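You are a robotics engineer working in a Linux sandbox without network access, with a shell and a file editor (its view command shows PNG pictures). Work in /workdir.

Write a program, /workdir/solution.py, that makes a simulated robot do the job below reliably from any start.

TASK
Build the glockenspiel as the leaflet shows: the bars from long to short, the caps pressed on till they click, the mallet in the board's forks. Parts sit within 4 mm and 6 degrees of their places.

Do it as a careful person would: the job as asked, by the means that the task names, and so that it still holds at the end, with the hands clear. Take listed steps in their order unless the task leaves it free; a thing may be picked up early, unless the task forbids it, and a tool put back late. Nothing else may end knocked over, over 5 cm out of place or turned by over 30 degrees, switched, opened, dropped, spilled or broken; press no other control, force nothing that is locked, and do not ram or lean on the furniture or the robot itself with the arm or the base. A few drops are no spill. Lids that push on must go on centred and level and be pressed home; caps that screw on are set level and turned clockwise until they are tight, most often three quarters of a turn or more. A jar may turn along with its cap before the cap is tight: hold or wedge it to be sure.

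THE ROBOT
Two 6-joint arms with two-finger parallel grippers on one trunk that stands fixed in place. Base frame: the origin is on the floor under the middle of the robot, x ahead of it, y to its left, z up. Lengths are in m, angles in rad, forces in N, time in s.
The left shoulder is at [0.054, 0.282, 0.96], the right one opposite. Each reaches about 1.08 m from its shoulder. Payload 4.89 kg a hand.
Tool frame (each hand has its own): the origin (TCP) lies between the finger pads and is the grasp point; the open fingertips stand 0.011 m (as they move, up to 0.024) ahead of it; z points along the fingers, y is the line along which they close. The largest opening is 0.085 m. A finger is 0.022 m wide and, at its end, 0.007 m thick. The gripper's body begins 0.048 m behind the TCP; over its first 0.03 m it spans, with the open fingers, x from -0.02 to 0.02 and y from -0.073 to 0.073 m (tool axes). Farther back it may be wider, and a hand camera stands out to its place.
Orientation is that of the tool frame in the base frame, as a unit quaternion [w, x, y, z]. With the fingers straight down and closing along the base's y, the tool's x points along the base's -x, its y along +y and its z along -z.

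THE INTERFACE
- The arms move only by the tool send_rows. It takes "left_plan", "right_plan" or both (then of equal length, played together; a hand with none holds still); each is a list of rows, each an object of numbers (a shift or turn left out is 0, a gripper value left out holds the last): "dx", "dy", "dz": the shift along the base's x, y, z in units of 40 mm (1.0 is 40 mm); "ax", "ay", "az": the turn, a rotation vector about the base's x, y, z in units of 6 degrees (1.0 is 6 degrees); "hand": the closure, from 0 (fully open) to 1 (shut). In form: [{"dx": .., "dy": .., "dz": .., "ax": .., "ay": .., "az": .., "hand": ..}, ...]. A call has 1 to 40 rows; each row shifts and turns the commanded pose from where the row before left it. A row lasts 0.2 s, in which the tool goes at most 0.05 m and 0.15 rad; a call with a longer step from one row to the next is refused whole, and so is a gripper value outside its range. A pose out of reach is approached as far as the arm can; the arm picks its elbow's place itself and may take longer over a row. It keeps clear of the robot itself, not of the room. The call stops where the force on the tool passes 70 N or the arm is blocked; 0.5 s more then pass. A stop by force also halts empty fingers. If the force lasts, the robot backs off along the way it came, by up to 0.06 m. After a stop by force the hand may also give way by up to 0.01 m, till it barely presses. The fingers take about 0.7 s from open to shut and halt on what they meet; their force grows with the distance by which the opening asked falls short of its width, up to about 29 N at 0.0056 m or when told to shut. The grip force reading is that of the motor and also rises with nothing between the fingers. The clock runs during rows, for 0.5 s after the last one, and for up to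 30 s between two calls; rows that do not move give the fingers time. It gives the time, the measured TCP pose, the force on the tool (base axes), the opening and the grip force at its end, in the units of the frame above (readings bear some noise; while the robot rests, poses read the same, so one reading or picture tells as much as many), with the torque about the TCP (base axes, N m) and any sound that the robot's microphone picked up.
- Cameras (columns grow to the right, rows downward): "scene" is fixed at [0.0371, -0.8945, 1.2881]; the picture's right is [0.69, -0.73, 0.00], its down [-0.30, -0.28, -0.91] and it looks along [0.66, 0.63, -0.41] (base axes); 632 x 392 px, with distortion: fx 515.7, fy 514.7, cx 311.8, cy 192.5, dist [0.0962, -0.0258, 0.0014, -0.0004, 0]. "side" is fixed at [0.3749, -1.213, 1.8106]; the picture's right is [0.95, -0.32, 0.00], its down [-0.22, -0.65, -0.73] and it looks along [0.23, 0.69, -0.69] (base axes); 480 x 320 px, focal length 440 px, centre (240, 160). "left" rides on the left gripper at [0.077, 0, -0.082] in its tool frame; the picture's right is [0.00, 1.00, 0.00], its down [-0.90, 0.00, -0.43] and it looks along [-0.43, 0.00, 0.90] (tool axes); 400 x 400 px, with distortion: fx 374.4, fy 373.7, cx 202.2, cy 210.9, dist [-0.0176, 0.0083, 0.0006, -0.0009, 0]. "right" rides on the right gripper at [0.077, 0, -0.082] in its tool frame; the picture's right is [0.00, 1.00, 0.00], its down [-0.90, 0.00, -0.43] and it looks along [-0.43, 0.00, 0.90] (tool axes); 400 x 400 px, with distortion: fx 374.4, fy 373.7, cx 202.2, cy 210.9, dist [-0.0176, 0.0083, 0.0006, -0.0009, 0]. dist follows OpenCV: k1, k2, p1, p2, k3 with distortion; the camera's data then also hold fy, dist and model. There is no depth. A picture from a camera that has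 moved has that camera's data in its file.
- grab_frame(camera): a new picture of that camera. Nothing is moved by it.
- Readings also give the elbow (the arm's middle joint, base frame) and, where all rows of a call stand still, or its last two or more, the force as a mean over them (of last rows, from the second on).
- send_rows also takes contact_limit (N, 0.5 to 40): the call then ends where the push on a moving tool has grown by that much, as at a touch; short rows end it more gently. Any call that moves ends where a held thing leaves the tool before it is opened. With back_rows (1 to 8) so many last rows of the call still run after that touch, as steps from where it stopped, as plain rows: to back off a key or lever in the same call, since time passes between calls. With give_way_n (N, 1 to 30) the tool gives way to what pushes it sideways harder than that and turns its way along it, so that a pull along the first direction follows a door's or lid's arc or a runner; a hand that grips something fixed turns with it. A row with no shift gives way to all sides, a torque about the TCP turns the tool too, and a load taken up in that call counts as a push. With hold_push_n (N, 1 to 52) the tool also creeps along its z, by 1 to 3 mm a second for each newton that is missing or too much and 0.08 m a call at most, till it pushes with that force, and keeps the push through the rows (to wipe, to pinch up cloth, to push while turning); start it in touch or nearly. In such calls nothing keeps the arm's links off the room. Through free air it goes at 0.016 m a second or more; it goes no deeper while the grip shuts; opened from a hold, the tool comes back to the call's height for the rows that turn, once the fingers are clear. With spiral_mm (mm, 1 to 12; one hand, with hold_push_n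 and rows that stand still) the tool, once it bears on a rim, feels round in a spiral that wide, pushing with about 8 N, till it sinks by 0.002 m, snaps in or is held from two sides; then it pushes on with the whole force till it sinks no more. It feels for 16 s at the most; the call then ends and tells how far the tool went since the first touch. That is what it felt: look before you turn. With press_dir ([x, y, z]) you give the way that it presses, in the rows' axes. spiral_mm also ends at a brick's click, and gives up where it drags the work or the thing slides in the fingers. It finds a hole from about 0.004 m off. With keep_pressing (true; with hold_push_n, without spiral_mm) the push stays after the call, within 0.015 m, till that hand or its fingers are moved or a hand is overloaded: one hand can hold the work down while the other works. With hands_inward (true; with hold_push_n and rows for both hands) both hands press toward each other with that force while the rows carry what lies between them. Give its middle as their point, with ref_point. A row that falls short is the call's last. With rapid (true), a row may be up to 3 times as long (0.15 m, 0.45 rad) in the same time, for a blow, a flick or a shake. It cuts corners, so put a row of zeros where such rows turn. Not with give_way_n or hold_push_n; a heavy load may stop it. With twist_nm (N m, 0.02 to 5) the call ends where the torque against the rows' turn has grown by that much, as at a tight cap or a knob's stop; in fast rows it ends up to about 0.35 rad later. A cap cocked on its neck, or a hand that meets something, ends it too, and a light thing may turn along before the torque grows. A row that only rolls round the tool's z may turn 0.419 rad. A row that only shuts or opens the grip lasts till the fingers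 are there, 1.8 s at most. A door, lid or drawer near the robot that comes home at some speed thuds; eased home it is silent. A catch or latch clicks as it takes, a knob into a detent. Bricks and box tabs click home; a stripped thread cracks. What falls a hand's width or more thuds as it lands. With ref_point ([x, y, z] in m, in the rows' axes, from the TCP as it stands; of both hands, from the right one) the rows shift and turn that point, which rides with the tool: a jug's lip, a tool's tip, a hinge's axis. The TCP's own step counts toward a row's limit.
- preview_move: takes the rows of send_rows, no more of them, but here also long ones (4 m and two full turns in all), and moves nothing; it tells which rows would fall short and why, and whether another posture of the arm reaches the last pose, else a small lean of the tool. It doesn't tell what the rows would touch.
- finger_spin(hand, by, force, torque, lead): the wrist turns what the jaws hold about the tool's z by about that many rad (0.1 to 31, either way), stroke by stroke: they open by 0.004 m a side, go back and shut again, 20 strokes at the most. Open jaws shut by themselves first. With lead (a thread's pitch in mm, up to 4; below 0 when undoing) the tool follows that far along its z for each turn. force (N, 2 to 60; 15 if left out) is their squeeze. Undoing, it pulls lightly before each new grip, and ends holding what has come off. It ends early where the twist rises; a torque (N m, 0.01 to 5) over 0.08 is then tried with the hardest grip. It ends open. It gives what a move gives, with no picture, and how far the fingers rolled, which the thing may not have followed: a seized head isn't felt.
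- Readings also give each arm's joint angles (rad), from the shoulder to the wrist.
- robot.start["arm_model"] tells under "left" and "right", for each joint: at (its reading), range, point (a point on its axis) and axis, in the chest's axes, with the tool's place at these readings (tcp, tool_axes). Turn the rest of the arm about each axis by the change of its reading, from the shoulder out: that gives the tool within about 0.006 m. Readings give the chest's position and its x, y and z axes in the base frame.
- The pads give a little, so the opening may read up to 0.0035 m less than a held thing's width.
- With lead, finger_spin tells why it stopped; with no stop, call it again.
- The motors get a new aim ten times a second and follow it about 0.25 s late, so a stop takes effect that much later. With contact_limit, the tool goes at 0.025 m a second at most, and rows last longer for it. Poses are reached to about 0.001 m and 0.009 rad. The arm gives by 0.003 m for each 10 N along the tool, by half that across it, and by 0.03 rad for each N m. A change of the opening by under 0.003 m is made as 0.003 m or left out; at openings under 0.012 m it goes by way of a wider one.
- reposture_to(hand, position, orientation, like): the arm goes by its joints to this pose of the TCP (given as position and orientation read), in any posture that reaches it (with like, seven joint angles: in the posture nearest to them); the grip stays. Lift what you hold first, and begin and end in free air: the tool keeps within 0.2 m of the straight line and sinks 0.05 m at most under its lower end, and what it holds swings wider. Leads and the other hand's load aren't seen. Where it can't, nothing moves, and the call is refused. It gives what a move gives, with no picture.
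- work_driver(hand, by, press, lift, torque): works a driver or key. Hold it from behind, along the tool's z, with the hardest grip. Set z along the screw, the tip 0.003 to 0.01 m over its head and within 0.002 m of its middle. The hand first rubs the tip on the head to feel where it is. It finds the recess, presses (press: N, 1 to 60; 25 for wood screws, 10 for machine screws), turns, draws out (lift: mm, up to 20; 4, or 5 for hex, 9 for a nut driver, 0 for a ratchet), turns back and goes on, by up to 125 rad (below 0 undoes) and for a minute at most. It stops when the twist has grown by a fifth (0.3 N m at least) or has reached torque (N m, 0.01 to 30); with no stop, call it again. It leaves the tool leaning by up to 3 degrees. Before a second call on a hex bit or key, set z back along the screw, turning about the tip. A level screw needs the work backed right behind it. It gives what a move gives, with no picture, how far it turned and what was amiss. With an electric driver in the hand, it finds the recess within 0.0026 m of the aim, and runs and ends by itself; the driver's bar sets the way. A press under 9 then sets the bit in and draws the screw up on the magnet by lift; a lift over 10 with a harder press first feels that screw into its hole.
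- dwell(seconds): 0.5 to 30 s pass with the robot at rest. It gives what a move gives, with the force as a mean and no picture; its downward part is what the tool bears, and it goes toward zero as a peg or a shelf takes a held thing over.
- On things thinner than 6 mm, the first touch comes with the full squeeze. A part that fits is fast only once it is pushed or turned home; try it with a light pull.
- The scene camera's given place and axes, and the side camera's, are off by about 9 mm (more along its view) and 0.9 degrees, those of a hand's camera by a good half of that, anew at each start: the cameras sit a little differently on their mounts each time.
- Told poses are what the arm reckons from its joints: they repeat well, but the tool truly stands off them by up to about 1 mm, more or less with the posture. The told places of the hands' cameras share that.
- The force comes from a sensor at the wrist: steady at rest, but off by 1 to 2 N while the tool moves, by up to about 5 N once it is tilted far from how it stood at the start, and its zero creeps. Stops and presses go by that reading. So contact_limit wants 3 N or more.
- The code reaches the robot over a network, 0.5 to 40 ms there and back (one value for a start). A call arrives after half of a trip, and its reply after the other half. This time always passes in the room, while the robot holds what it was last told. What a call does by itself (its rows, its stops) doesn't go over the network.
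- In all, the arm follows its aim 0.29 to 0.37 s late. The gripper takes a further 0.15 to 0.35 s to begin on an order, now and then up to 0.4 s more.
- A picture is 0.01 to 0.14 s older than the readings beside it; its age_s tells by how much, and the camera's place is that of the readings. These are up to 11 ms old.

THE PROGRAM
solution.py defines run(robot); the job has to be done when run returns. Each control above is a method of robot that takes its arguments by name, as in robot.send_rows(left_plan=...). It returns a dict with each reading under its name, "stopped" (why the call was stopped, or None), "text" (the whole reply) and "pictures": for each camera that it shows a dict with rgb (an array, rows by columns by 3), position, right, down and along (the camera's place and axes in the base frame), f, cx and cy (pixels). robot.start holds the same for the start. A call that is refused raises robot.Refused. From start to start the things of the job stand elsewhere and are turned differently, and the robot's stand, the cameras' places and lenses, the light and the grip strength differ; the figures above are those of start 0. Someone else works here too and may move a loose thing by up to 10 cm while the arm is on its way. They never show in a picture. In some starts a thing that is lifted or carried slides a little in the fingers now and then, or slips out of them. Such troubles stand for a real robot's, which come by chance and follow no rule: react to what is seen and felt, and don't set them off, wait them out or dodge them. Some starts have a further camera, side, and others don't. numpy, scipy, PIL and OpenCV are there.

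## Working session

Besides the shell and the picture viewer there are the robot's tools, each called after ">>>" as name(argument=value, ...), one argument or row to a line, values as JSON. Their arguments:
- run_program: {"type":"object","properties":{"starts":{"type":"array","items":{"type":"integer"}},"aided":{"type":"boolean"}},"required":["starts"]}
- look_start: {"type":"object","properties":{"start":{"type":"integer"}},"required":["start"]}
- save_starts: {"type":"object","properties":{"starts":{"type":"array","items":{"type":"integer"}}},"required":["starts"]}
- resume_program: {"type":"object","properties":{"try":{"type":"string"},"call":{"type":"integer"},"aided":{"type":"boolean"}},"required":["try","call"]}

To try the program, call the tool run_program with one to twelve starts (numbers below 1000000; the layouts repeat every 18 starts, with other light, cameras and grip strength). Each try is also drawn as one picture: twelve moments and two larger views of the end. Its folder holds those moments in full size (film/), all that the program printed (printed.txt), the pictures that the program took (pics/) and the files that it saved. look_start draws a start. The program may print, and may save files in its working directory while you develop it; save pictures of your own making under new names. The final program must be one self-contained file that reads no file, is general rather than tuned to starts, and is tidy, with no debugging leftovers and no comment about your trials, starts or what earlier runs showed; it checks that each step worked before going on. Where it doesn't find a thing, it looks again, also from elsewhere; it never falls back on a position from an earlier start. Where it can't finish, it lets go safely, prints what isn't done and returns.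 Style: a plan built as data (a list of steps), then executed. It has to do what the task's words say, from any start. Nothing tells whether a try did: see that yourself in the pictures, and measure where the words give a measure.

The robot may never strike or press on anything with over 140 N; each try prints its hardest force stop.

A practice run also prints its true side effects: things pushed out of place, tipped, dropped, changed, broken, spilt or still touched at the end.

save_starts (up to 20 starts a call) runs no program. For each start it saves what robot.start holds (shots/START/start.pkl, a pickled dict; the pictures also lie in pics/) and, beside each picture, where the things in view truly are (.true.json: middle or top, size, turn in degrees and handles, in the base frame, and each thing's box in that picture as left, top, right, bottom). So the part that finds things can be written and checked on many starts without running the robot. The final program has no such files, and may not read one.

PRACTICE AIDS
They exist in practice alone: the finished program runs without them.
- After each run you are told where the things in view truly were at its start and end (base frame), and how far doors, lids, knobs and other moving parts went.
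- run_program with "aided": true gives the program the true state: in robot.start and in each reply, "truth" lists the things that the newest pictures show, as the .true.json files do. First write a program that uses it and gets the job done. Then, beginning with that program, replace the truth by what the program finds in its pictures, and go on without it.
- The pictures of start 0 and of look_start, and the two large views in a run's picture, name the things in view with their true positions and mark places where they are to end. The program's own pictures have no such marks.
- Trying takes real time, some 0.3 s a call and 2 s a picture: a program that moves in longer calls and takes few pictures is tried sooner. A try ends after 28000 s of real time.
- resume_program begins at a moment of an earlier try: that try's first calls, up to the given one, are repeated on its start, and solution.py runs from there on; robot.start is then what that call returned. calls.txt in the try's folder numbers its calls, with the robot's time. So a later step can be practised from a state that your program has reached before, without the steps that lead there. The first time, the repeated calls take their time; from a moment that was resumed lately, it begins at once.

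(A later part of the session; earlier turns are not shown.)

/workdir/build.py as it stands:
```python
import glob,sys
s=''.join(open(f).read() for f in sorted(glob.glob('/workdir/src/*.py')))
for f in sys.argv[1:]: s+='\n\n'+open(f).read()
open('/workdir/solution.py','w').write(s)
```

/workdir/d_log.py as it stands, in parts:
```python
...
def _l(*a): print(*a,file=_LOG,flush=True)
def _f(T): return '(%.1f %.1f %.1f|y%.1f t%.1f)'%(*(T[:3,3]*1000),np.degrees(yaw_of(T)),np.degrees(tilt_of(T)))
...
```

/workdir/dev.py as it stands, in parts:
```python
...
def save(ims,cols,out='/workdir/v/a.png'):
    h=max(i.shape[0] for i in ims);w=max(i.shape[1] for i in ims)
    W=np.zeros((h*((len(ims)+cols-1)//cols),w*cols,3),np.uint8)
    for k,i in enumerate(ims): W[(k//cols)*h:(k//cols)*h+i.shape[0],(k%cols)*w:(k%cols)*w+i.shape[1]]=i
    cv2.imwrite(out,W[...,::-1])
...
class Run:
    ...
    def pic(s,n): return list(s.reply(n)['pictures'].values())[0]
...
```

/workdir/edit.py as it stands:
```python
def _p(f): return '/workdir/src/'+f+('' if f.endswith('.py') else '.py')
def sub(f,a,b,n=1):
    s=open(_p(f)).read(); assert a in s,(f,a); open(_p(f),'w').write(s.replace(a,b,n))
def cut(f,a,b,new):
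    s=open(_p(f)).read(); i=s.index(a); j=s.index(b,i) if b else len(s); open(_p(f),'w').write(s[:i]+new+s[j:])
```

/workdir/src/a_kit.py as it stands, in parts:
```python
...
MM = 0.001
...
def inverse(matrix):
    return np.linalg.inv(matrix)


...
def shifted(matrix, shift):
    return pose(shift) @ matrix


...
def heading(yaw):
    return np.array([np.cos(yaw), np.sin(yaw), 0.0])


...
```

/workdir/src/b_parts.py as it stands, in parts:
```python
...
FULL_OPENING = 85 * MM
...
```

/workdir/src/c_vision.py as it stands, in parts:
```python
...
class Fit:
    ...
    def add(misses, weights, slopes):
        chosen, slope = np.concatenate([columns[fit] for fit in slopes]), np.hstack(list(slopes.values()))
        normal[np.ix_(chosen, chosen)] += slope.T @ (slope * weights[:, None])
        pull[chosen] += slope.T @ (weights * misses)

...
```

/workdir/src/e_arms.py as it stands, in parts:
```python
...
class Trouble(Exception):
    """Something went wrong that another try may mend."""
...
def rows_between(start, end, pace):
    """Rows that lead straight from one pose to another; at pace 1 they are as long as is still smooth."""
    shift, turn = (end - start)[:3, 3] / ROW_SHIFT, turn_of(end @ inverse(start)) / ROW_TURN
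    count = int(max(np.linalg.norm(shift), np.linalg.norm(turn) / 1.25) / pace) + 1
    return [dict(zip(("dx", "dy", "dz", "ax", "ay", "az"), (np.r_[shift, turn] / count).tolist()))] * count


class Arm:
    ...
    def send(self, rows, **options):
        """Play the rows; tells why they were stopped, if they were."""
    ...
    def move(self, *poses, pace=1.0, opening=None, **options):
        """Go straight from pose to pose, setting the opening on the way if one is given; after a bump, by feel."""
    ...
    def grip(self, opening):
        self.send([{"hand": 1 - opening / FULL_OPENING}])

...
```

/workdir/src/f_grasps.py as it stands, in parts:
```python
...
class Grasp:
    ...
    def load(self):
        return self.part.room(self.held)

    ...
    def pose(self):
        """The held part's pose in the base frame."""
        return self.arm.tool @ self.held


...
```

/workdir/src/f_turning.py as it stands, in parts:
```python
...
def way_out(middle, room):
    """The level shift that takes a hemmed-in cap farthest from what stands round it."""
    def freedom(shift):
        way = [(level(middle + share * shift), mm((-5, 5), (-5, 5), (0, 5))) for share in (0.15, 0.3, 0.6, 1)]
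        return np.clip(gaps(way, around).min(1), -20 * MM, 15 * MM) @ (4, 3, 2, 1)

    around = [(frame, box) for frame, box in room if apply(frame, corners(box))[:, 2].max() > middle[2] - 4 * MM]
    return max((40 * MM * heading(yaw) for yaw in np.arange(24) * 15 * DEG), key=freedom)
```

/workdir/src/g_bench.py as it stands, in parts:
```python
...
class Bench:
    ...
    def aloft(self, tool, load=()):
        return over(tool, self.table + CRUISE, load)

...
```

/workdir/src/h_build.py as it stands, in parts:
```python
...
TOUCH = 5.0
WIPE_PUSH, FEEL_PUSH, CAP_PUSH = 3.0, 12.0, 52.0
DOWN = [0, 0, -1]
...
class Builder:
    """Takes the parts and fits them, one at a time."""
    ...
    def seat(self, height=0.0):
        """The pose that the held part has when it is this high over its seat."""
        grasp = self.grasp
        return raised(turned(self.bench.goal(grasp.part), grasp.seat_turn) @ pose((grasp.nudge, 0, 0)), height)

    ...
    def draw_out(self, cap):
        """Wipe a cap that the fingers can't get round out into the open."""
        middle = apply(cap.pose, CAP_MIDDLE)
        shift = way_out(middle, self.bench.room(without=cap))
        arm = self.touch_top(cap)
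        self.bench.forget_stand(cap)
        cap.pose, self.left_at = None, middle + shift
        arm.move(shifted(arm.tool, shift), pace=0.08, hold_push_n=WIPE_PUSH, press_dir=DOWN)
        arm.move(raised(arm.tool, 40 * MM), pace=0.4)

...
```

```bash
cd /workdir && grep "WIPE\|_wipes\|Error\|TROUBLE" runs/031_start102/log.txt | grep -v "n3  t" | cut -c1-170
```

```text
   #10 _wipes r n3 {'hold_push_n': 3, 'press_dir': [0, 0, -1]} t411 [ 774.  -364.9  756.7] F [-2.0, -0.8, 3.7] w0.0   
   #11 _wipes r n10 {'hold_push_n': 3, 'press_dir': [0, 0, -1]} t413 [ 775.8 -334.6  755.7] F [-1.1, -0.2, 0.3] w0.0   
WIPE 3 0 0.08 lying False dir 86 moved along 12 across -2 [0. 0. 1.]
   #24 _wipes r n3 {'hold_push_n': 8, 'press_dir': [0, 0, -1]} t434 [ 777.1 -353.1  756.5] F [-3.1, -0.3, 8.9] w0.0   
   #25 _wipes r n10 {'hold_push_n': 8, 'press_dir': [0, 0, -1]} t437 [ 779.8 -324.   756.4] F [-1.4, -3.6, 8.5] w0.0   
WIPE 8 0 0.08 lying False dir 86 moved along 28 across -1 [0. 0. 1.]
   #38 _wipes r n3 {'hold_push_n': 3, 'press_dir': [0, 0, -1]} t458 [ 780.8 -325.   756.4] F [-1.9, -0.6, 3.9] w0.0   
   #39 _wipes r n10 {'hold_push_n': 3, 'press_dir': [0, 0, -1]} t461 [ 782.1 -294.5  756.6] F [-1.7, 0.3, 1.7] w0.0   
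WIPE 3 0 0.08 lying False dir 86 moved along 12 across -2 [0. 0. 1.]
   #52 _wipes r n3 {'hold_push_n': 3, 'press_dir': [0, 0, -1]} t482 [ 782.8 -313.8  756.6] F [-1.7, 0.1, 3.0] w0.0   
   #53 _wipes r n10 {'hold_push_n': 3, 'press_dir': [0, 0, -1]} t484 [ 812.9 -315.7  756.6] F [-2.2, 0.2, 3.6] w0.0   
WIPE 3 90 0.08 lying False dir -4 moved along 18 across 0 [0. 0. 1.]
   #66 _wipes r n3 {'hold_push_n': 8, 'press_dir': [0, 0, -1]} t505 [ 800.5 -314.5  743.7] F [-1.4, 0.4, 0.5] w0.0   
   #67 _wipes r n10 {'hold_push_n': 8, 'press_dir': [0, 0, -1]} t508 [ 773.4 -312.5  743.6] F [3.8, -0.1, 6.7] w0.0   
WIPE 8 90 0.08 lying False dir 176 moved along 35 across -67 [0. 0. 1.]
   #80 _wipes r n3 {'hold_push_n': 3, 'press_dir': [0, 0, -1]} t529 [ 770.6 -245.3  756.5] F [-1.7, -1.0, 4.4] w0.0   
   #81 _wipes r n10 {'hold_push_n': 3, 'press_dir': [0, 0, -1]} t532 [ 790.9 -268.4  757. ] F [-1.8, -0.7, 2.4] w0.0   
WIPE 3 45 0.08 lying False dir -49 moved along 12 across 1 [0. 0. 1.]
   #94 _wipes r n3 {'hold_push_n': 15, 'press_dir': [0, 0, -1]} t553 [ 778.3 -253.5  756.3] F [-5.3, -1.4, 15.6] w0.0   
   #95 _wipes r n19 {'hold_push_n': 15, 'press_dir': [0, 0, -1]} t558 [ 778.5 -281.1  756.3] F [-0.2, 4.1, 14.9] w0.0   
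WIPE 15 0 0.04 lying False dir -94 moved along 27 across 2 [0. 0. 1.]
   #108 _wipes r n3 {'hold_push_n': 8, 'press_dir': [0, 0, -1]} t579 [ 779.9 -281.3  756.6] F [-3.5, -0.5, 9.3] w0.0   
   #109 _wipes r n10 {'hold_push_n': 8, 'press_dir': [0, 0, -1]} t582 [ 800.  -303.6  756.5] F [-2.2, 1.1, 6.3] w0.0   
WIPE 8 45 0.08 lying False dir -49 moved along 29 across 1 [0. 0. 1.]
```

```bash
cd /workdir && python3 - <<'E'
from edit import *
sub('h_build','WIPE_PUSH, FEEL_PUSH, CAP_PUSH = 3.0, 12.0, 52.0','WIPE_PUSH, FEEL_PUSH, CAP_PUSH = 8.0, 12.0, 52.0')
sub('h_build','''        arm.move(shifted(arm.tool, shift), pace=0.08,''','''        arm.send([{}] * 3, hold_push_n=WIPE_PUSH, press_dir=DOWN)
        arm.move(shifted(arm.tool, shift), pace=0.08,''')
sub('f_turning','max((40 * MM * heading(yaw)','max((32 * MM * heading(yaw)')
E
cat > d_drop3.py <<'E'
# every cap is let go once, while moving, somewhere on its way
_DONE=set(); _RNG=[]
_al=Builder.align
def _align(s):
    g=s.grasp; b=s.bench; arm=g.arm
    if not _RNG: _RNG.append(np.random.default_rng(int(abs(b.board.pose[0,3]*1e7))))
    rng=_RNG[0]
    if g.part.kind!='cap' or g.part.name in _DONE or rng.random()>0.75: _DONE.add(g.part.name); return _al(s)
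    _DONE.add(g.part.name)
    start=b.aloft(arm.tool,g.load); arm.move(start,pace=0.5)
    goal=b.aloft(s.seat(50*MM)@inverse(g.held),g.load); rows=rows_between(arm.tool,goal,0.6)
    far=np.linalg.norm((goal-start)[:3,3]); left=rng.uniform(0,min(far,0.22)); k=int(np.clip(round(len(rows)*(1-left/far))-1,0,len(rows)-1))
    rows=[dict(r) for r in rows[:k+3]]; rows[k]['hand']=1-0.018/FULL_OPENING
    arm.send(rows); _l('DROP #%d'%_N[0],g.part.name,'left %.0f'%(left*1000),_f(g.pose))
    arm.grip(0.0); raise Trouble('it slipped out of the fingers')
Builder.align=_align
E
python3 build.py d_log.py d_drop3.py
```

```text
(no output)
```

>>> run_program(
  starts=[111,112,113,114],
)

```text
start 111: the program ran to its end; ended at 1755 s after 1075 calls; force stops 0; side effects: none; picture: runs/032_start111/film.png
truly, at the start (base frame, m): glockenspiel board middle [0.876, 0.009, 0.735], turned -96.0 degrees; red felted rail middle [0.829, -0.195, 0.739], turned -2.0 degrees; green felted rail middle [0.829, -0.28, 0.736], turned -3.0 degrees; red bar middle [0.722, 0.372, 0.734], turned -91.0 degrees; orange bar middle [0.936, 0.301, 0.734], turned -82.0 degrees; yellow bar middle [0.721, 0.262, 0.734], turned -91.0 degrees; green bar middle [0.92, 0.409, 0.734], turned -82.0 degrees; teal bar middle [0.944, 0.246, 0.734], turned -82.0 degrees; blue bar middle [0.723, 0.427, 0.734], turned -91.0 degrees; purple bar middle [0.928, 0.355, 0.734], turned -82.0 degrees; pink bar middle [0.722, 0.317, 0.734], turned -91.0 degrees; mallet middle [0.641, -0.063, 0.741], turned -92.0 degrees; pin cap middle [0.826, -0.364, 0.726], turned -106.0 degrees; pin cap middle [0.68, -0.343, 0.726], turned -58.0 degrees; pin cap middle [0.632, -0.232, 0.726],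 turned 86.0 degrees; pin cap middle [0.717, -0.36, 0.726], turned 79.0 degrees
truly, at the end (base frame, m): glockenspiel board middle [0.878, 0.009, 0.735], turned -96.0 degrees; red felted rail middle [0.934, 0.004, 0.748], turned 81.0 degrees; green felted rail middle [0.858, 0.012, 0.745], turned 88.0 degrees; red bar middle [0.907, 0.119, 0.753], turned -96.0 degrees; orange bar middle [0.904, 0.088, 0.753], turned -96.0 degrees; yellow bar middle [0.901, 0.056, 0.753], turned -96.0 degrees; green bar middle [0.898, 0.024, 0.753], turned -96.0 degrees; teal bar middle [0.894, -0.008, 0.753], turned -96.0 degrees; blue bar middle [0.891, -0.04, 0.753], turned -96.0 degrees; purple bar middle [0.888, -0.071, 0.753], turned -96.0 degrees; pink bar middle [0.885, -0.103, 0.753], turned -95.0 degrees; mallet middle [0.784, 0.02, 0.746], turned -96.0 degrees; pin cap middle [0.936, 0.02, 0.763], turned -54.0 degrees; pin cap middle [0.921, -0.075, 0.763], turned -4.0 degrees; pin cap middle [0.941, 0.052, 0.763], turned 104.0 degrees; pin cap middle [0.926, -0.043, 0.763], turned 118.0 degrees
To be looked for again at its turn: no camera gets near the cap.
Trying to fit the green rail: it slipped out of the fingers.
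Trying to fit the cap 1: it slipped out of the fingers.
Trying to fit the cap 2: it slipped out of the fingers.
Trying to fit the cap 3: it slipped out of the fingers.
Trying to fit the cap 4: it slipped out of the fingers.
Trying to fit the cap 5: it slipped out of the fingers.
Trying to fit the cap 8: it slipped out of the fingers.

start 112: the program ran to its end; ended at 1450 s after 907 calls; force stops 0; side effects: none; picture: runs/032_start112/film.png
truly, at the start (base frame, m): glockenspiel board middle [0.856, -0.088, 0.735], turned 90.0 degrees; red felted rail middle [0.821, -0.284, 0.739], turned 2.0 degrees; green felted rail middle [0.965, -0.393, 0.736], turned -1.0 degrees; red bar middle [0.732, 0.267, 0.734], turned -90.0 degrees; orange bar middle [0.924, 0.18, 0.734], turned -109.0 degrees; yellow bar middle [0.731, 0.157, 0.734], turned -90.0 degrees; green bar middle [0.96, 0.284, 0.734], turned -109.0 degrees; teal bar middle [0.906, 0.128, 0.734], turned -109.0 degrees; blue bar middle [0.732, 0.322, 0.734], turned -90.0 degrees; purple bar middle [0.942, 0.232, 0.734], turned -109.0 degrees; pink bar middle [0.731, 0.212, 0.734], turned -90.0 degrees; mallet middle [0.679, -0.019, 0.741], turned -74.0 degrees; pin cap middle [0.668, -0.334, 0.726], turned -75.0 degrees; pin cap middle [0.789, -0.383, 0.726], turned -106.0 degrees; pin cap middle [0.832, -0.428, 0.726], turned 32.0 degrees; pin cap middle [0.694, -0.187, 0.726], turned -60.0 degrees
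truly, at the end (base frame, m): glockenspiel board middle [0.857, -0.088, 0.735], turned 90.0 degrees; red felted rail middle [0.802, -0.09, 0.748], turned 87.0 degrees; green felted rail middle [0.877, -0.089, 0.745], turned 94.0 degrees; red bar middle [0.839, -0.202, 0.753], turned -90.0 degrees; orange bar middle [0.839, -0.169, 0.753], turned -90.0 degrees; yellow bar middle [0.839, -0.138, 0.753], turned -90.0 degrees; green bar middle [0.839, -0.105, 0.753], turned -90.0 degrees; teal bar middle [0.839, -0.073, 0.753], turned -89.0 degrees; blue bar middle [0.838, -0.041, 0.753], turned -90.0 degrees; purple bar middle [0.838, -0.009, 0.753], turned -90.0 degrees; pink bar middle [0.838, 0.024, 0.753], turned -90.0 degrees; mallet middle [0.679, -0.019, 0.741], turned -74.0 degrees; pin cap middle [0.805, -0.042, 0.763], turned 38.0 degrees; pin cap middle [0.797, -0.202, 0.763], turned -76.0 degrees; pin cap middle [0.8, -0.138, 0.763], turned 92.0 degrees; pin cap middle [0.802, -0.106, 0.763], turned -70.0 degrees
Trying to fit the cap 1: it slipped out of the fingers.
Trying to fit the cap 2: it slipped out of the fingers.
Trying to fit the cap 3: it slipped out of the fingers.
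Leaving a cap for later: it slipped out of the fingers.
Trying to fit the cap 6: it slipped out of the fingers.
Leaving a cap for later: no hand gets at the cap's top.
Trying to fit the cap 7: it slipped out of the fingers.
Trying to fit the cap 8: no hand gets at the cap's top.
Trying to fit the cap 8: no hand gets at the cap's top.
Trying to fit the cap 8: no hand gets at the cap's top.
Trying to fit the cap 8: no hand gets at the cap's top.
Not done: fit the cap 8; press cap 8 home; fit the mallet; check the instrument

start 113: the program ran to its end; ended at 1349 s after 894 calls; force stops 0; side effects: none; picture: runs/032_start113/film.png
truly, at the start (base frame, m): glockenspiel board middle [0.79, -0.095, 0.735], turned -96.0 degrees; red felted rail middle [0.743, -0.314, 0.739], turned 0.0 degrees; green felted rail middle [0.728, -0.385, 0.736], turned 0.0 degrees; red bar middle [0.66, 0.23, 0.734], turned -88.0 degrees; orange bar middle [0.91, 0.205, 0.734], turned -123.0 degrees; yellow bar middle [0.664, 0.121, 0.734], turned -88.0 degrees; green bar middle [0.969, 0.297, 0.734], turned -123.0 degrees; teal bar middle [0.88, 0.159, 0.734], turned -123.0 degrees; blue bar middle [0.658, 0.285, 0.734], turned -88.0 degrees; purple bar middle [0.939, 0.251, 0.734], turned -123.0 degrees; pink bar middle [0.662, 0.175, 0.734], turned -88.0 degrees; mallet middle [0.608, -0.099, 0.741], turned -99.0 degrees; pin cap middle [0.567, -0.325, 0.726], turned -17.0 degrees; pin cap middle [0.92, -0.48, 0.726], turned 178.0 degrees; pin cap middle [0.94, -0.301, 0.726], turned 146.0 degrees; pin cap middle [0.779, -0.484, 0.726], turned 89.0 degrees
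truly, at the end (base frame, m): glockenspiel board middle [0.792, -0.094, 0.735], turned -96.0 degrees; red felted rail middle [0.848, -0.099, 0.748], turned 81.0 degrees; green felted rail middle [0.773, -0.092, 0.745], turned 88.0 degrees; red bar middle [0.822, 0.017, 0.753], turned -96.0 degrees; orange bar middle [0.819, -0.016, 0.753], turned -96.0 degrees; yellow bar middle [0.815, -0.047, 0.753], turned -96.0 degrees; green bar middle [0.812, -0.079, 0.753], turned -96.0 degrees; teal bar middle [0.809, -0.111, 0.753], turned -96.0 degrees; blue bar middle [0.806, -0.143, 0.753], turned -96.0 degrees; purple bar middle [0.802, -0.175, 0.753], turned -96.0 degrees; pink bar middle [0.799, -0.207, 0.753], turned -95.0 degrees; mallet middle [0.698, -0.084, 0.746], turned -96.0 degrees; pin cap middle [0.855, -0.052, 0.763], turned 1.0 degrees; pin cap middle [0.845, -0.115, 0.763], turned -104.0 degrees; pin cap middle [0.865, 0.011, 0.763], turned 65.0 degrees; pin cap middle [0.84, -0.147, 0.763], turned 157.0 degrees
Trying to fit the cap 1: it slipped out of the fingers.
Trying to fit the cap 1: it slipped out of the fingers.
Trying to fit the cap 2: it slipped out of the fingers.
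Trying to fit the cap 3: it slipped out of the fingers.
Trying to fit the cap 4: it slipped out of the fingers.
Trying to fit the cap 5: it slipped out of the fingers.
Trying to fit the cap 6: it slipped out of the fingers.
Trying to fit the cap 7: it slipped out of the fingers.
Trying to fit the cap 8: it slipped out of the fingers.

start 114: the program ran to its end; ended at 876 s after 587 calls; force stops 0; side effects: none; picture: runs/032_start114/film.png
truly, at the start (base frame, m): glockenspiel board middle [0.79, 0.06, 0.735], turned -92.0 degrees; red felted rail middle [0.727, -0.158, 0.739], turned 0.0 degrees; green felted rail middle [0.872, -0.389, 0.736], turned 166.0 degrees; red bar middle [0.646, 0.395, 0.734], turned -89.0 degrees; orange bar middle [0.825, 0.354, 0.734], turned -88.0 degrees; yellow bar middle [0.649, 0.285, 0.734], turned -89.0 degrees; green bar middle [0.821, 0.464, 0.734], turned -88.0 degrees; teal bar middle [0.827, 0.299, 0.734], turned -88.0 degrees; blue bar middle [0.645, 0.45, 0.734], turned -89.0 degrees; purple bar middle [0.823, 0.409, 0.734], turned -88.0 degrees; pink bar middle [0.648, 0.34, 0.734], turned -89.0 degrees; mallet middle [0.6, 0.061, 0.741], turned -92.0 degrees; pin cap middle [1.002, -0.291, 0.726], turned 132.0 degrees; pin cap middle [0.698, -0.327, 0.726], turned 36.0 degrees; pin cap middle [0.645, -0.238, 0.726], turned 114.0 degrees; pin cap middle [0.935, -0.177, 0.726], turned -14.0 degrees
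truly, at the end (base frame, m): glockenspiel board middle [0.791, 0.059, 0.735], turned -92.0 degrees; red felted rail middle [0.847, 0.057, 0.748], turned -96.0 degrees; green felted rail middle [0.771, 0.06, 0.745], turned -89.0 degrees; red bar middle [0.814, 0.17, 0.753], turned -93.0 degrees; orange bar middle [0.813, 0.139, 0.753], turned -93.0 degrees; yellow bar middle [0.812, 0.107, 0.753], turned -93.0 degrees; green bar middle [0.811, 0.075, 0.753], turned -92.0 degrees; teal bar middle [0.809, 0.043, 0.753], turned -92.0 degrees; blue bar middle [0.808, 0.011, 0.753], turned -93.0 degrees; purple bar middle [0.806, -0.021, 0.753], turned -92.0 degrees; pink bar middle [0.805, -0.053, 0.753], turned -93.0 degrees; mallet middle [0.6, 0.061, 0.741], turned -92.0 degrees; pin cap middle [1.002, -0.291, 0.726], turned 132.0 degrees; pin cap middle [0.698, -0.327, 0.726], turned 36.0 degrees; pin cap middle [0.645, -0.238, 0.726], turned 114.0 degrees; pin cap middle [0.855, 0.137, 0.763], turned -2.0 degrees
Trying to fit the cap 1: it slipped out of the fingers.
Trying to fit the cap 4: it slipped out of the fingers.
Trying to press cap 4 home: cap 4 didn't click.
Trying to press cap 4 home: cap 4 didn't click.
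Trying to press cap 4 home: cap 4 didn't click.
Trying to press cap 4 home: cap 4 didn't click.
Not done: press cap 4 home; fit the cap 5; press cap 5 home; fit the cap 6; press cap 6 home; fit the cap 7; press cap 7 home; fit the cap 8; press cap 8 home; fit the mallet; check the instrument
```

```bash
cd /workdir && sed -n '/STEP fit the cap 4/,$p' runs/032_start114/log.txt | grep -v "fit cand\|fit exam\|travel [rl]\|settle\|  track\|see_held" | cut -c1-200 | head -50
```

```text
STEP fit the cap 4 after #396
plan cap 4 (847.1 -251.2 719.9|y-0.0 t0.0) right lean 15 cant -0 x -4 open 29 turns 0 150 0.3s
  fit confirm cap 4 [400] (846.8 -251.4 719.9|y0.0 t0.0) d (-0.27 -0.20 -0.02|0.00 -0.00 0.02) sup 1.00 n26
   #401 grab r n1  t599 [ 842.7 -251.4  779.3] F [1.2, 1.3, -0.7] w28.8   
   #402 grab r n1 {'contact_limit': 5.0} t601 [ 842.9 -251.7  749.1] F [0.8, 1.6, -0.3] w28.8   
   #403 grab r n1  t603 [ 842.9 -251.7  749.1] F [1.0, 1.5, -0.4] w13.0   
   #405 _align r n4  t604 [ 843.2 -251.8  810.6] F [1.2, 1.3, -0.8] w13.0   
   #406 _align r n11  t607 [8.439e+02 4.000e-01 8.291e+02] F [1.1, 0.3, -0.3] w17.6   
DROP #406 cap 4 left 107 (846.8 3.7 799.9|y45.0 t0.4)
   #407 _align r n1  t608 [8.438e+02 3.000e-01 8.302e+02] F [1.0, 0.4, -0.2] w0.0   
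TROUBLE #407 it slipped out of the fingers
  seated cap 4 [408] (-0.39 1.44 1.26|-0.22 -0.01 0.00) sup 0.36 n9
  seated cap 4 [408, 410, 412, 414] (-2.69 1.54 0.13|-0.14 -0.21 0.00) sup 0.33 n31
hole_end (847.6 -52.1 755.9|y0.0 t0.0) [0. 0. 1.]
examined #446 (847.4 -52.0 755.9|y-0.0 t0.0) 0.97 True
plan cap 7 (847.6 -52.1 755.9|y0.0 t0.0) right lean 5 cant -0 x -1 open 29 turns 0 120 0.3s
plan cap 4 (847.6 -52.1 755.9|y0.0 t0.0) right lean 15 cant -0 x -4 open 29 turns 15 150 0.3s
  fit confirm cap 4 [448] (847.4 -52.1 755.9|y15.0 t0.0) d (-0.23 0.02 -0.05|0.00 -0.00 -0.02) sup 1.00 n24
   #449 grab r n1  t669 [843.2 -53.7 815.5] F [1.7, 0.9, -1.0] w28.8   
   #450 grab r n1 {'contact_limit': 5.0} t671 [843.7 -52.8 784.7] F [1.0, 1.1, -0.5] w28.8   
   #451 grab r n1  t673 [843.7 -52.8 784.5] F [1.0, 1.2, -0.3] w13.0   
   #460 lower r n1 {'contact_limit': 5.0} t683 [846.8  72.6 797.9] F [1.0, 0.5, 0.3] w12.2 the force on the tool changed   
   #461 lower r n6 {'hold_push_n': 12.0, 'press_dir': [0, 0, -1], 'spiral_mm': 3} t689 [844.5  70.5 789.2] F [0.5, 0.3, 1.3] w12.2 it sank and bears again, or is {'the right tool went since the first 
   #463 release r n1  t691 [844.7  71.  788.1] F [0.4, 0.4, 0.1] w19.4  {'heard': 'snap'} 
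   #464 release r n4  t692 [844.7  70.9 838.4] F [0.3, 0.6, -0.3] w19.4   
  seated cap 4 [465] (-1.29 0.29 0.49|0.36 -0.13 0.00) sup 0.91 n24
STEP press cap 4 home after #465
   #468 touch_top l n1 {'contact_limit': 5.0} t704 [848.3  75.2 795.2] F [0.6, 1.7, 0.9] w0.0 the force on the tool changed   
   #469 press l n8 {'hold_push_n': 52.0, 'press_dir': [0, 0, -1]} t706 [849.5  75.4 794.4] F [-10.3, 5.9, 53.3] w0.0   
   #470 press l n2  t707 [848.   75.4 795.1] F [1.6, 1.1, 1.1] w0.0   
TROUBLE #470 cap 4 didn't click
  seated cap 4 [471] (0.09 0.64 0.37|-0.05 0.01 -0.00) sup 1.00 n2
  seated cap 4 [471, 474, 476, 478] (-0.38 0.27 1.68|0.42 -0.06 0.02) sup 0.94 n76
   #506 touch_top l n1 {'contact_limit': 5.0} t758 [847.6  74.  795.1] F [0.7, 1.0, 1.3] w0.0 the force on the tool changed   
   #507 press l n8 {'hold_push_n': 52.0, 'press_dir': [0, 0, -1]} t760 [848.6  73.6 794.4] F [-11.0, 5.8, 51.6] w0.0   
   #508 press l n2  t761 [847.9  73.7 795.2] F [0.9, 1.7, 0.9] w0.0   
TROUBLE #508 cap 4 didn't click
  seated cap 4 [509] (0.40 0.66 0.45|-0.05 0.03 -0.00) sup 1.00 n2
  seated cap 4 [509, 512, 514, 516] (-0.38 0.62 1.56|0.37 0.14 0.01) sup 0.95 n76
   #544 touch_top l n1 {'contact_limit': 5.0} t813 [848.2  73.1 795.3] F [0.7, 1.5, 1.7] w0.0 the force on the tool changed   
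   #545 press l n8 {'hold_push_n': 52.0, 'press_dir': [0, 0, -1]} t815 [849.1  72.9 794.6] F [-10.0, 3.8, 51.4] w0.0   
   #546 press l n2  t816 [847.8  73.1 795.4] F [0.8, 0.8, 1.1] w0.0   
TROUBLE #546 cap 4 didn't click
  seated cap 4 [547] (0.05 0.97 0.55|-0.08 0.00 -0.00) sup 1.00 n2
  seated cap 4 [547, 550, 552, 554] (-0.06 0.78 1.57|0.32 -0.15 0.01) sup 0.96 n77
   #582 touch_top l n1 {'contact_limit': 5.0} t866 [848.2  73.4 795.1] F [0.6, 0.6, 1.2] w0.0 the force on the tool changed   
   #583 press l n8 {'hold_push_n': 52.0, 'press_dir': [0, 0, -1]} t868 [848.8  72.9 794.5] F [-13.6, 5.9, 53.4] w0.0   
   #584 press l n2  t870 [848.4  73.1 795.3] F [0.6, 0.5, 0.6] w0.0   
TROUBLE #584 cap 4 didn't click
STEP clear the hands after #584
```

```bash
cd /workdir && sed -n '/STEP fit the cap 3/,$p' runs/032_start112/log.txt | grep "turning\|TROUBLE\|STEP fit\|DROP\|examined\|hole_end\|way_out\|draw_out.*n1[0-9]" | cut -c1-200 | head -70
```

```text
STEP fit the cap 3 after #463
DROP #472 cap 3 left 144 (757.9 -227.6 797.3|y24.3 t0.2)
TROUBLE #473 it slipped out of the fingers
hole_end (741.9 -267.6 726.0|y120.0 t90.0) [-0.5   0.87  0.  ]
examined #505 (737.6 -261.8 719.3|y0.0 t0.0) 0.93 True
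turning cap 8 (741.9 -267.6 726.0|y120.0 t90.0) [-0.5   0.87  0.  ] right pick (738.6 -262.0 744.7|y-150.0 t180.0) drop (691.7 -312.8 745.0|y-95.9 t180.0) (691.7 -312.8 745.0|y-95.9 t180.0) -> (698.2 
TROUBLE #512 it slipped out of the fingers
STEP fit the cap 4 after #533
STEP fit the cap 5 after #553
STEP fit the cap 6 after #573
DROP #582 cap 6 left 183 (786.2 -178.0 799.4|y50.3 t0.4)
TROUBLE #583 it slipped out of the fingers
hole_end (778.4 -227.1 729.0|y0.0 t0.0) [0. 0. 1.]
examined #615 (778.6 -227.1 728.8|y-0.0 t0.0) 0.83 True
way_out [ 778. -227.  736.] [-31.  -8.   0.]
TROUBLE #615 no hand gets at the cap's top
hole_end (872.4 -361.9 726.0|y45.0 t90.0) [0.71 0.71 0.  ]
examined #621 (876.7 -357.0 719.3|y-0.0 t0.0) 0.93 True
turning cap 8 (872.4 -361.9 726.0|y45.0 t90.0) [0.71 0.71 0.  ] right pick (877.0 -357.3 744.7|y135.0 t180.0) drop (692.0 -312.5 745.0|y-95.9 t180.0) (692.0 -312.5 745.0|y-95.9 t180.0) -> (698.5 -313.
hole_end (699.0 -313.1 726.0|y180.0 t90.0) [-1.  0. -0.]
examined #638 (698.3 -312.8 726.7|y-137.5 t89.8) 0.90 True
turning cap 8 (699.0 -313.1 726.0|y180.0 t90.0) [-1.  0. -0.] right pick (681.9 -313.1 746.7|y180.0 t145.0) drop (692.3 -411.0 743.8|y114.1 t125.0) (692.3 -411.0 743.8|y114.1 t125.0) -> (683.8 -392.1 
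hole_end (680.8 -389.8 719.5|y0.0 t0.0) [0. 0. 1.]
examined #655 (683.5 -392.3 726.1|y-65.7 t0.4) 1.00 True
STEP fit the cap 7 after #675
DROP #684 cap 7 left 24 (806.6 -9.4 805.5|y75.5 t0.3)
TROUBLE #685 it slipped out of the fingers
hole_end (831.3 -21.8 761.8|y90.0 t90.0) [0. 1. 0.]
examined #725 (829.5 -20.5 755.3|y-0.0 t0.0) 0.79 True
turning cap 8 (831.3 -21.8 761.8|y90.0 t90.0) [0. 1. 0.] left pick (827.2 -15.3 782.5|y180.0 t165.0) drop (818.8 153.4 746.8|y-125.9 t165.0) (818.8 153.4 746.8|y-125.9 t165.0) -> (826.5 152.9 726.1|y1
hole_end (827.3 154.8 725.8|y150.0 t90.0) [-0.87  0.5   0.  ]
examined #741 (826.4 152.6 726.3|y-66.4 t90.4) 0.85 True
turning cap 8 (827.3 154.8 725.8|y150.0 t90.0) [-0.87  0.5   0.  ] left pick (812.5 163.4 746.5|y150.0 t145.0) drop (831.6 256.9 743.6|y-95.9 t125.0) (831.6 256.9 743.6|y-95.9 t125.0) -> (829.4 236.3 
hole_end (827.4 235.9 719.3|y0.0 t0.0) [0. 0. 1.]
examined #758 (829.5 235.9 727.0|y-95.8 t0.2) 1.00 True
STEP fit the cap 8 after #780
hole_end (778.8 -227.4 729.0|y0.0 t0.0) [0. 0. 1.]
examined #788 (778.6 -226.8 728.8|y-0.0 t0.0) 0.82 True
way_out [ 779. -227.  736.] [-31.  -8.   0.]
TROUBLE #788 no hand gets at the cap's top
hole_end (778.9 -227.7 729.0|y0.0 t0.0) [0. 0. 1.]
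examined #827 (779.3 -227.5 728.8|y-0.0 t0.0) 0.86 True
way_out [ 779. -228.  736.] [-31.  -8.   0.]
TROUBLE #827 no hand gets at the cap's top
hole_end (778.6 -227.9 729.0|y0.0 t0.0) [0. 0. 1.]
examined #866 (779.0 -227.6 728.8|y-0.0 t0.0) 0.88 True
way_out [ 779. -228.  736.] [-31.  -8.   0.]
TROUBLE #866 no hand gets at the cap's top
hole_end (778.9 -227.6 729.0|y0.0 t0.0) [0. 0. 1.]
examined #905 (779.1 -227.6 728.8|y0.0 t0.0) 0.87 True
way_out [ 779. -228.  736.] [-28. -16.   0.]
TROUBLE #905 no hand gets at the cap's top
```

```bash
cd /workdir && grep "touch_top.*n1 \|press [lr] n8\|lower\|heard\|STEP fit the cap" runs/032_start114/log.txt | sed -n '/cap 1/,$p' | cut -c1-330 | head -24; python3 - <<'E'
import pickle
st,rec=pickle.load(open('/workdir/runs/032_start114/rec.pkl','rb'))
for n in (461,463): print(n,rec[n-1][2]['text'][:200],'...',rec[n-1][2]['text'][-500:])
E
echo; grep -h "heard" runs/02[4-6]*/log.txt runs/032*/log.txt | awk '{print $2}' | sort | uniq -c; grep -h -o "'heard': '[^']*'" runs/0[23]*/log.txt | sort | uniq -c
```

```text
STEP fit the cap 1 after #252
   #344 lower l n1 {'contact_limit': 5.0} t510 [854.7 169.  787.2] F [0.5, 1.4, 1.4] w13.0 the force on the tool changed   
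   #349 touch_top l n1 {'contact_limit': 5.0} t516 [856.7 168.5 795.1] F [1.4, 1.0, 1.3] w0.0 the force on the tool changed   
   #350 press l n8 {'hold_push_n': 52.0, 'press_dir': [0, 0, -1]} t518 [857.8 168.5 793.2] F [-10.8, 4.3, 52.6] w0.0  {'heard': 'snap'} 
STEP fit the cap 2 after #351
   #367 lower r n1 {'contact_limit': 5.0} t544 [849.3 134.9 787.2] F [1.7, 0.1, 2.8] w13.0   
   #373 touch_top l n1 {'contact_limit': 5.0} t558 [854.7 137.6 795.1] F [0.5, 0.9, 2.5] w0.0 the force on the tool changed   
   #374 press l n8 {'hold_push_n': 52.0, 'press_dir': [0, 0, -1]} t560 [855.5 137.5 793.4] F [-11.9, 3.1, 52.6] w0.0  {'heard': 'snap'} 
STEP fit the cap 3 after #375
   #389 lower l n1 {'contact_limit': 5.0} t579 [850.3 106.4 786.1] F [1.2, 1.0, 1.5] w13.0 the force on the tool changed   
   #394 touch_top l n1 {'contact_limit': 5.0} t586 [850.4 102.7 795.1] F [0.7, 1.7, 2.4] w0.0 the force on the tool changed   
   #395 press l n8 {'hold_push_n': 52.0, 'press_dir': [0, 0, -1]} t588 [851.  102.2 793.2] F [-12.6, 5.9, 52.3] w0.0  {'heard': 'snap'} 
STEP fit the cap 4 after #396
   #460 lower r n1 {'contact_limit': 5.0} t683 [846.8  72.6 797.9] F [1.0, 0.5, 0.3] w12.2 the force on the tool changed   
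   #461 lower r n6 {'hold_push_n': 12.0, 'press_dir': [0, 0, -1], 'spiral_mm': 3} t689 [844.5  70.5 789.2] F [0.5, 0.3, 1.3] w12.2 it sank and bears again, or is {'the right tool went since the first touch': [-0.0023, -0.0019, -0.0088]} 
   #463 release r n1  t691 [844.7  71.  788.1] F [0.4, 0.4, 0.1] w19.4  {'heard': 'snap'} 
   #468 touch_top l n1 {'contact_limit': 5.0} t704 [848.3  75.2 795.2] F [0.6, 1.7, 0.9] w0.0 the force on the tool changed   
   #469 press l n8 {'hold_push_n': 52.0, 'press_dir': [0, 0, -1]} t706 [849.5  75.4 794.4] F [-10.3, 5.9, 53.3] w0.0   
   #506 touch_top l n1 {'contact_limit': 5.0} t758 [847.6  74.  795.1] F [0.7, 1.0, 1.3] w0.0 the force on the tool changed   
   #507 press l n8 {'hold_push_n': 52.0, 'press_dir': [0, 0, -1]} t760 [848.6  73.6 794.4] F [-11.0, 5.8, 51.6] w0.0   
   #544 touch_top l n1 {'contact_limit': 5.0} t813 [848.2  73.1 795.3] F [0.7, 1.5, 1.7] w0.0 the force on the tool changed   
   #545 press l n8 {'hold_push_n': 52.0, 'press_dir': [0, 0, -1]} t815 [849.1  72.9 794.6] F [-10.0, 3.8, 51.4] w0.0   
   #582 touch_top l n1 {'contact_limit': 5.0} t866 [848.2  73.4 795.1] F [0.6, 0.6, 1.2] w0.0 the force on the tool changed   
   #583 press l n8 {'hold_push_n': 52.0, 'press_dir': [0, 0, -1]} t868 [848.8  72.9 794.5] F [-13.6, 5.9, 53.4] w0.0   
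461 time_s: 688.9
left_position: [0.4356, 0.477, 1.131]
left_orientation: [0.0, -0.077, 0.997, -0.003]
left_contact_force: [0.7, 1.1, 0.1]
left_mean force: [1.01, 1.0, 0.27]
left_ft_torque: [-0.19, 0.1, 0 ... right_gripper_force: 40.8
right_joint angles: [0.374, 1.159, 0.0, 0.75, 2.133, 1.421, -0.611]
right_elbow: [0.42, -0.271, 1.13]
right joints allow a turn about the tool's z of: [3.665, -2.443]
the right tool went since the first touch: [-0.0023, -0.0019, -0.0088]
chest position: [-0.0, -0.0001, 0.9599]
chest axes: [[1.0, 0.0, 0.0001], [0.0, 1.0, 0.0], [-0.0001, 0.0, 1.0]]
stopped in row 6 (right hand): it sank and bears again, or is held from two sides; the commanded pose is now the measured one
463 time_s: 690.9
left_position: [0.4357, 0.4771, 1.131]
left_orientation: [0.0, -0.077, 0.997, -0.003]
left_contact_force: [0.7, 1.2, 0.0]
left_mean force: [0.62, 1.0, 0.0]
left_ft_torque: [-0.2, 0.09, 0 ... 071, 0.7881]
right_orientation: [0.12, -0.475, 0.869, 0.061]
right_contact_force: [0.4, 0.4, 0.1]
right_mean force: [0.39, 0.5, 0.24]
right_ft_torque: [-0.05, 0.06, 0.01]
right_width: 0.0194
right_gripper_force: 0.1
right_joint angles: [0.374, 1.159, 0.0, 0.75, 2.135, 1.421, -0.611]
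right_elbow: [0.42, -0.271, 1.13]
right joints allow a turn about the tool's z of: [3.665, -2.443]
chest position: [0.0001, -0.0001, 0.9599]
chest axes: [[1.0, 0.0, 0.0], [0.0, 1.0, 0.0], [0.0, 0.0, 1.0]]
heard: snap

      1 lower
    168 press
      1 release
    222 'heard': 'snap'
      2 'heard': 'thud'
```

```bash
cd /workdir && grep "press [lr] n2" runs/032_start114/log.txt | cut -c1-150; sed -n '/#451 grab/,/#465/p' runs/032_start114/log.txt | cut -c1-150; grep "seated cap" runs/032_start114/log.txt | cut -c1-120; grep -B3 -A8 "lower.*heard" runs/02[4-6]*/log.txt runs/032*/log.txt | cut -c1-200; cat > t53.py <<'E'
from dev import *
R=Run('032_start114')
ims=[]
for n in (444,448,452,459,462,465,474,476,478):
    try: ims.append(cv2.resize(R.pic(n)['rgb'],None,fx=1.3,fy=1.3))
    except KeyError: print('no',n)
save(ims,3)
E
python3 t53.py
```

```text
   #351 press l n2  t519 [856.4 168.6 794.2] F [1.2, 1.2, 0.5] w0.0   
   #375 press l n2  t561 [854.4 138.6 794.1] F [0.4, 1.3, 0.4] w0.0   
   #396 press l n2  t589 [850.  102.7 794.7] F [1.1, 0.7, -0.1] w0.0   
   #470 press l n2  t707 [848.   75.4 795.1] F [1.6, 1.1, 1.1] w0.0   
   #508 press l n2  t761 [847.9  73.7 795.2] F [0.9, 1.7, 0.9] w0.0   
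   #546 press l n2  t816 [847.8  73.1 795.4] F [0.8, 0.8, 1.1] w0.0   
   #584 press l n2  t870 [848.4  73.1 795.3] F [0.6, 0.5, 0.6] w0.0   
   #451 grab r n1  t673 [843.7 -52.8 784.5] F [1.0, 1.2, -0.3] w13.0   
  fit see_held cap 4 [452] (847.3 -52.1 755.9|y15.0 t0.1) d (-0.05 0.08 0.01|-0.03 -0.09 -0.00) sup 0.80 n8
  fit see_held cap 4 [452] (847.4 -52.1 755.9|y15.0 t0.1) d (0.05 -0.00 -0.00|-0.00 -0.06 -0.00) sup 0.78 n7
   #453 travel r n2  t674 [843.8 -52.9 811.1] F [0.8, 1.1, -0.9] w13.0   
   #454 travel r n11  t677 [845.5  70.3 834.5] F [0.4, 0.5, -0.3] w12.2   
  fit see_held cap 4 [455] (845.9 71.5 805.8|y57.4 t0.1) d (-2.45 0.43 -0.07|-0.10 -0.11 0.00) sup 0.89 n8
  fit see_held cap 4 [455] (846.0 71.2 805.8|y57.4 t0.1) d (-2.60 0.16 -0.12|-0.04 -0.09 0.00) sup 0.89 n8
  track 14 [455] (790.2 60.1 719.6|y-92.5 t0.0) d (-0.38 -0.14 -0.31|-0.04 -0.02 -0.12) sup 0.94
   #456 settle r n2  t678 [846.3  72.5 806.2] F [0.8, 0.3, 0.1] w12.2   
   #457 settle r n4  t679 [846.3  72.3 806.1] F [0.8, 0.4, 0.0] w12.2   
   #458 settle r n4  t681 [846.7  72.3 805.7] F [0.7, 0.5, 0.0] w12.2   
  fit see_held cap 4 [459] (846.9 73.4 777.0|y57.5 t0.1) d (-0.11 0.18 -0.03|-0.04 0.01 0.00) sup 0.75 n6
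  fit see_held cap 4 [459] (846.9 73.4 777.0|y57.5 t0.1) d (-0.13 0.18 -0.03|-0.05 0.01 0.00) sup 0.67 n6
  track 14 [455, 459] (790.2 59.9 719.9|y-92.6 t0.0) d (0.20 -0.00 -0.04|-0.03 -0.04 -0.07) sup 0.94
   #460 lower r n1 {'contact_limit': 5.0} t683 [846.8  72.6 797.9] F [1.0, 0.5, 0.3] w12.2 the force on the tool changed   
   #461 lower r n6 {'hold_push_n': 12.0, 'press_dir': [0, 0, -1], 'spiral_mm': 3} t689 [844.5  70.5 789.2] F [0.5, 0.3, 1.3] w12.2 it sank and bears a
  fit see_held cap 4 [462] (844.6 71.8 760.4|y57.6 t0.6) d (-0.10 0.27 -0.03|-0.06 -0.04 -0.00) sup 0.89 n8
  fit see_held cap 4 [462] (844.6 71.8 760.4|y57.6 t0.6) d (-0.09 0.27 -0.03|-0.06 -0.04 -0.00) sup 0.89 n8
  track 14 [462] (790.4 60.7 719.3|y-92.5 t0.0) d (-0.76 0.15 -0.59|0.03 0.00 0.14) sup 0.98
   #463 release r n1  t691 [844.7  71.  788.1] F [0.4, 0.4, 0.1] w19.4  {'heard': 'snap'} 
   #464 release r n4  t692 [844.7  70.9 838.4] F [0.3, 0.6, -0.3] w19.4   
  track 15 [465] (790.2 60.4 719.7|y-92.4 t0.0) d (0.31 -0.12 -0.26|0.00 0.02 0.06) sup 0.93
  seated cap 4 [465] (-1.29 0.29 0.49|0.36 -0.13 0.00) sup 0.91 n24
STEP press cap 4 home after #465
  seated cap 1 [263] (-0.00 0.00 -0.00|-0.00 -0.00 0.00) sup 0.00 n0
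  seated cap 1 [263, 266, 268, 270] (-0.04 1.90 1.18|-0.13 -0.01 0.00) sup 0.37 n24
  seated cap 1 [347] (0.58 0.75 -0.12|0.12 -0.15 0.00) sup 0.91 n24
  seated cap 2 [370] (-0.44 0.96 0.56|0.08 -0.22 -0.02) sup 1.00 n26
  seated cap 3 [392] (1.45 0.56 0.71|-0.07 0.07 0.00) sup 1.00 n26
  seated cap 4 [408] (-0.39 1.44 1.26|-0.22 -0.01 0.00) sup 0.36 n9
  seated cap 4 [408, 410, 412, 414] (-2.69 1.54 0.13|-0.14 -0.21 0.00) sup 0.33 n31
  seated cap 4 [465] (-1.29 0.29 0.49|0.36 -0.13 0.00) sup 0.91 n24
  seated cap 4 [471] (0.09 0.64 0.37|-0.05 0.01 -0.00) sup 1.00 n2
  seated cap 4 [471, 474, 476, 478] (-0.38 0.27 1.68|0.42 -0.06 0.02) sup 0.94 n76
  seated cap 4 [509] (0.40 0.66 0.45|-0.05 0.03 -0.00) sup 1.00 n2
  seated cap 4 [509, 512, 514, 516] (-0.38 0.62 1.56|0.37 0.14 0.01) sup 0.95 n76
  seated cap 4 [547] (0.05 0.97 0.55|-0.08 0.00 -0.00) sup 1.00 n2
  seated cap 4 [547, 550, 552, 554] (-0.06 0.78 1.57|0.32 -0.15 0.01) sup 0.96 n77
runs/026_start110/log.txt-  fit see_held cap 1 [279] (890.0 26.9 777.2|y46.0 t0.6) d (0.12 -0.06 0.15|0.01 -0.62 0.00) sup 1.00 n11
runs/026_start110/log.txt-  track 11 [268, 279] (830.2 -86.2 719.4|y-89.0 t0.2) d (-0.07 0.06 0.86|0.04 -0.18 0.01) sup 0.88
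runs/026_start110/log.txt-   #280 lower r n1 {'contact_limit': 5.0} t390 [886.5  22.5 794.2] F [-1.1, 1.0, 0.5] w12.8 the force on the tool changed   
runs/026_start110/log.txt:   #281 lower r n6 {'hold_push_n': 12.0, 'press_dir': [0, 0, -1], 'spiral_mm': 3} t395 [886.4  25.6 784. ] F [-2.0, 0.6, 0.4] w12.8 it sank and bears again, or is {'the right
runs/026_start110/log.txt-  fit see_held cap 1 [282] (890.0 29.9 756.3|y45.9 t2.0) d (-0.71 0.04 0.12|-0.00 -0.68 -0.00) sup 1.00 n12
runs/026_start110/log.txt-  fit see_held cap 1 [282] (890.0 29.9 756.3|y45.9 t2.0) d (-0.71 0.04 0.12|-0.00 -0.68 -0.00) sup 1.00 n12
runs/026_start110/log.txt-  track 11 [282] (830.9 -82.7 718.9|y-89.1 t0.1) d (-3.51 0.80 0.29|0.02 0.11 -0.06) sup 0.95
runs/026_start110/log.txt-   #283 release r n1  t397 [886.4  25.6 784. ] F [-1.6, 0.9, -0.4] w20.0   
runs/026_start110/log.txt-   #284 release r n4  t398 [886.4  25.6 833.8] F [-1.3, 1.2, -1.2] w20.0   
runs/026_start110/log.txt-  track 12 [285] (831.5 -84.2 718.7|y-88.7 t0.1) d (1.52 0.49 0.15|0.03 -0.06 0.36) sup 0.82
runs/026_start110/log.txt-  seated cap 1 [285] (-0.95 -0.45 1.01|0.31 -0.11 0.00) sup 1.00 n26
runs/026_start110/log.txt-STEP press cap 1 home after #285
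```

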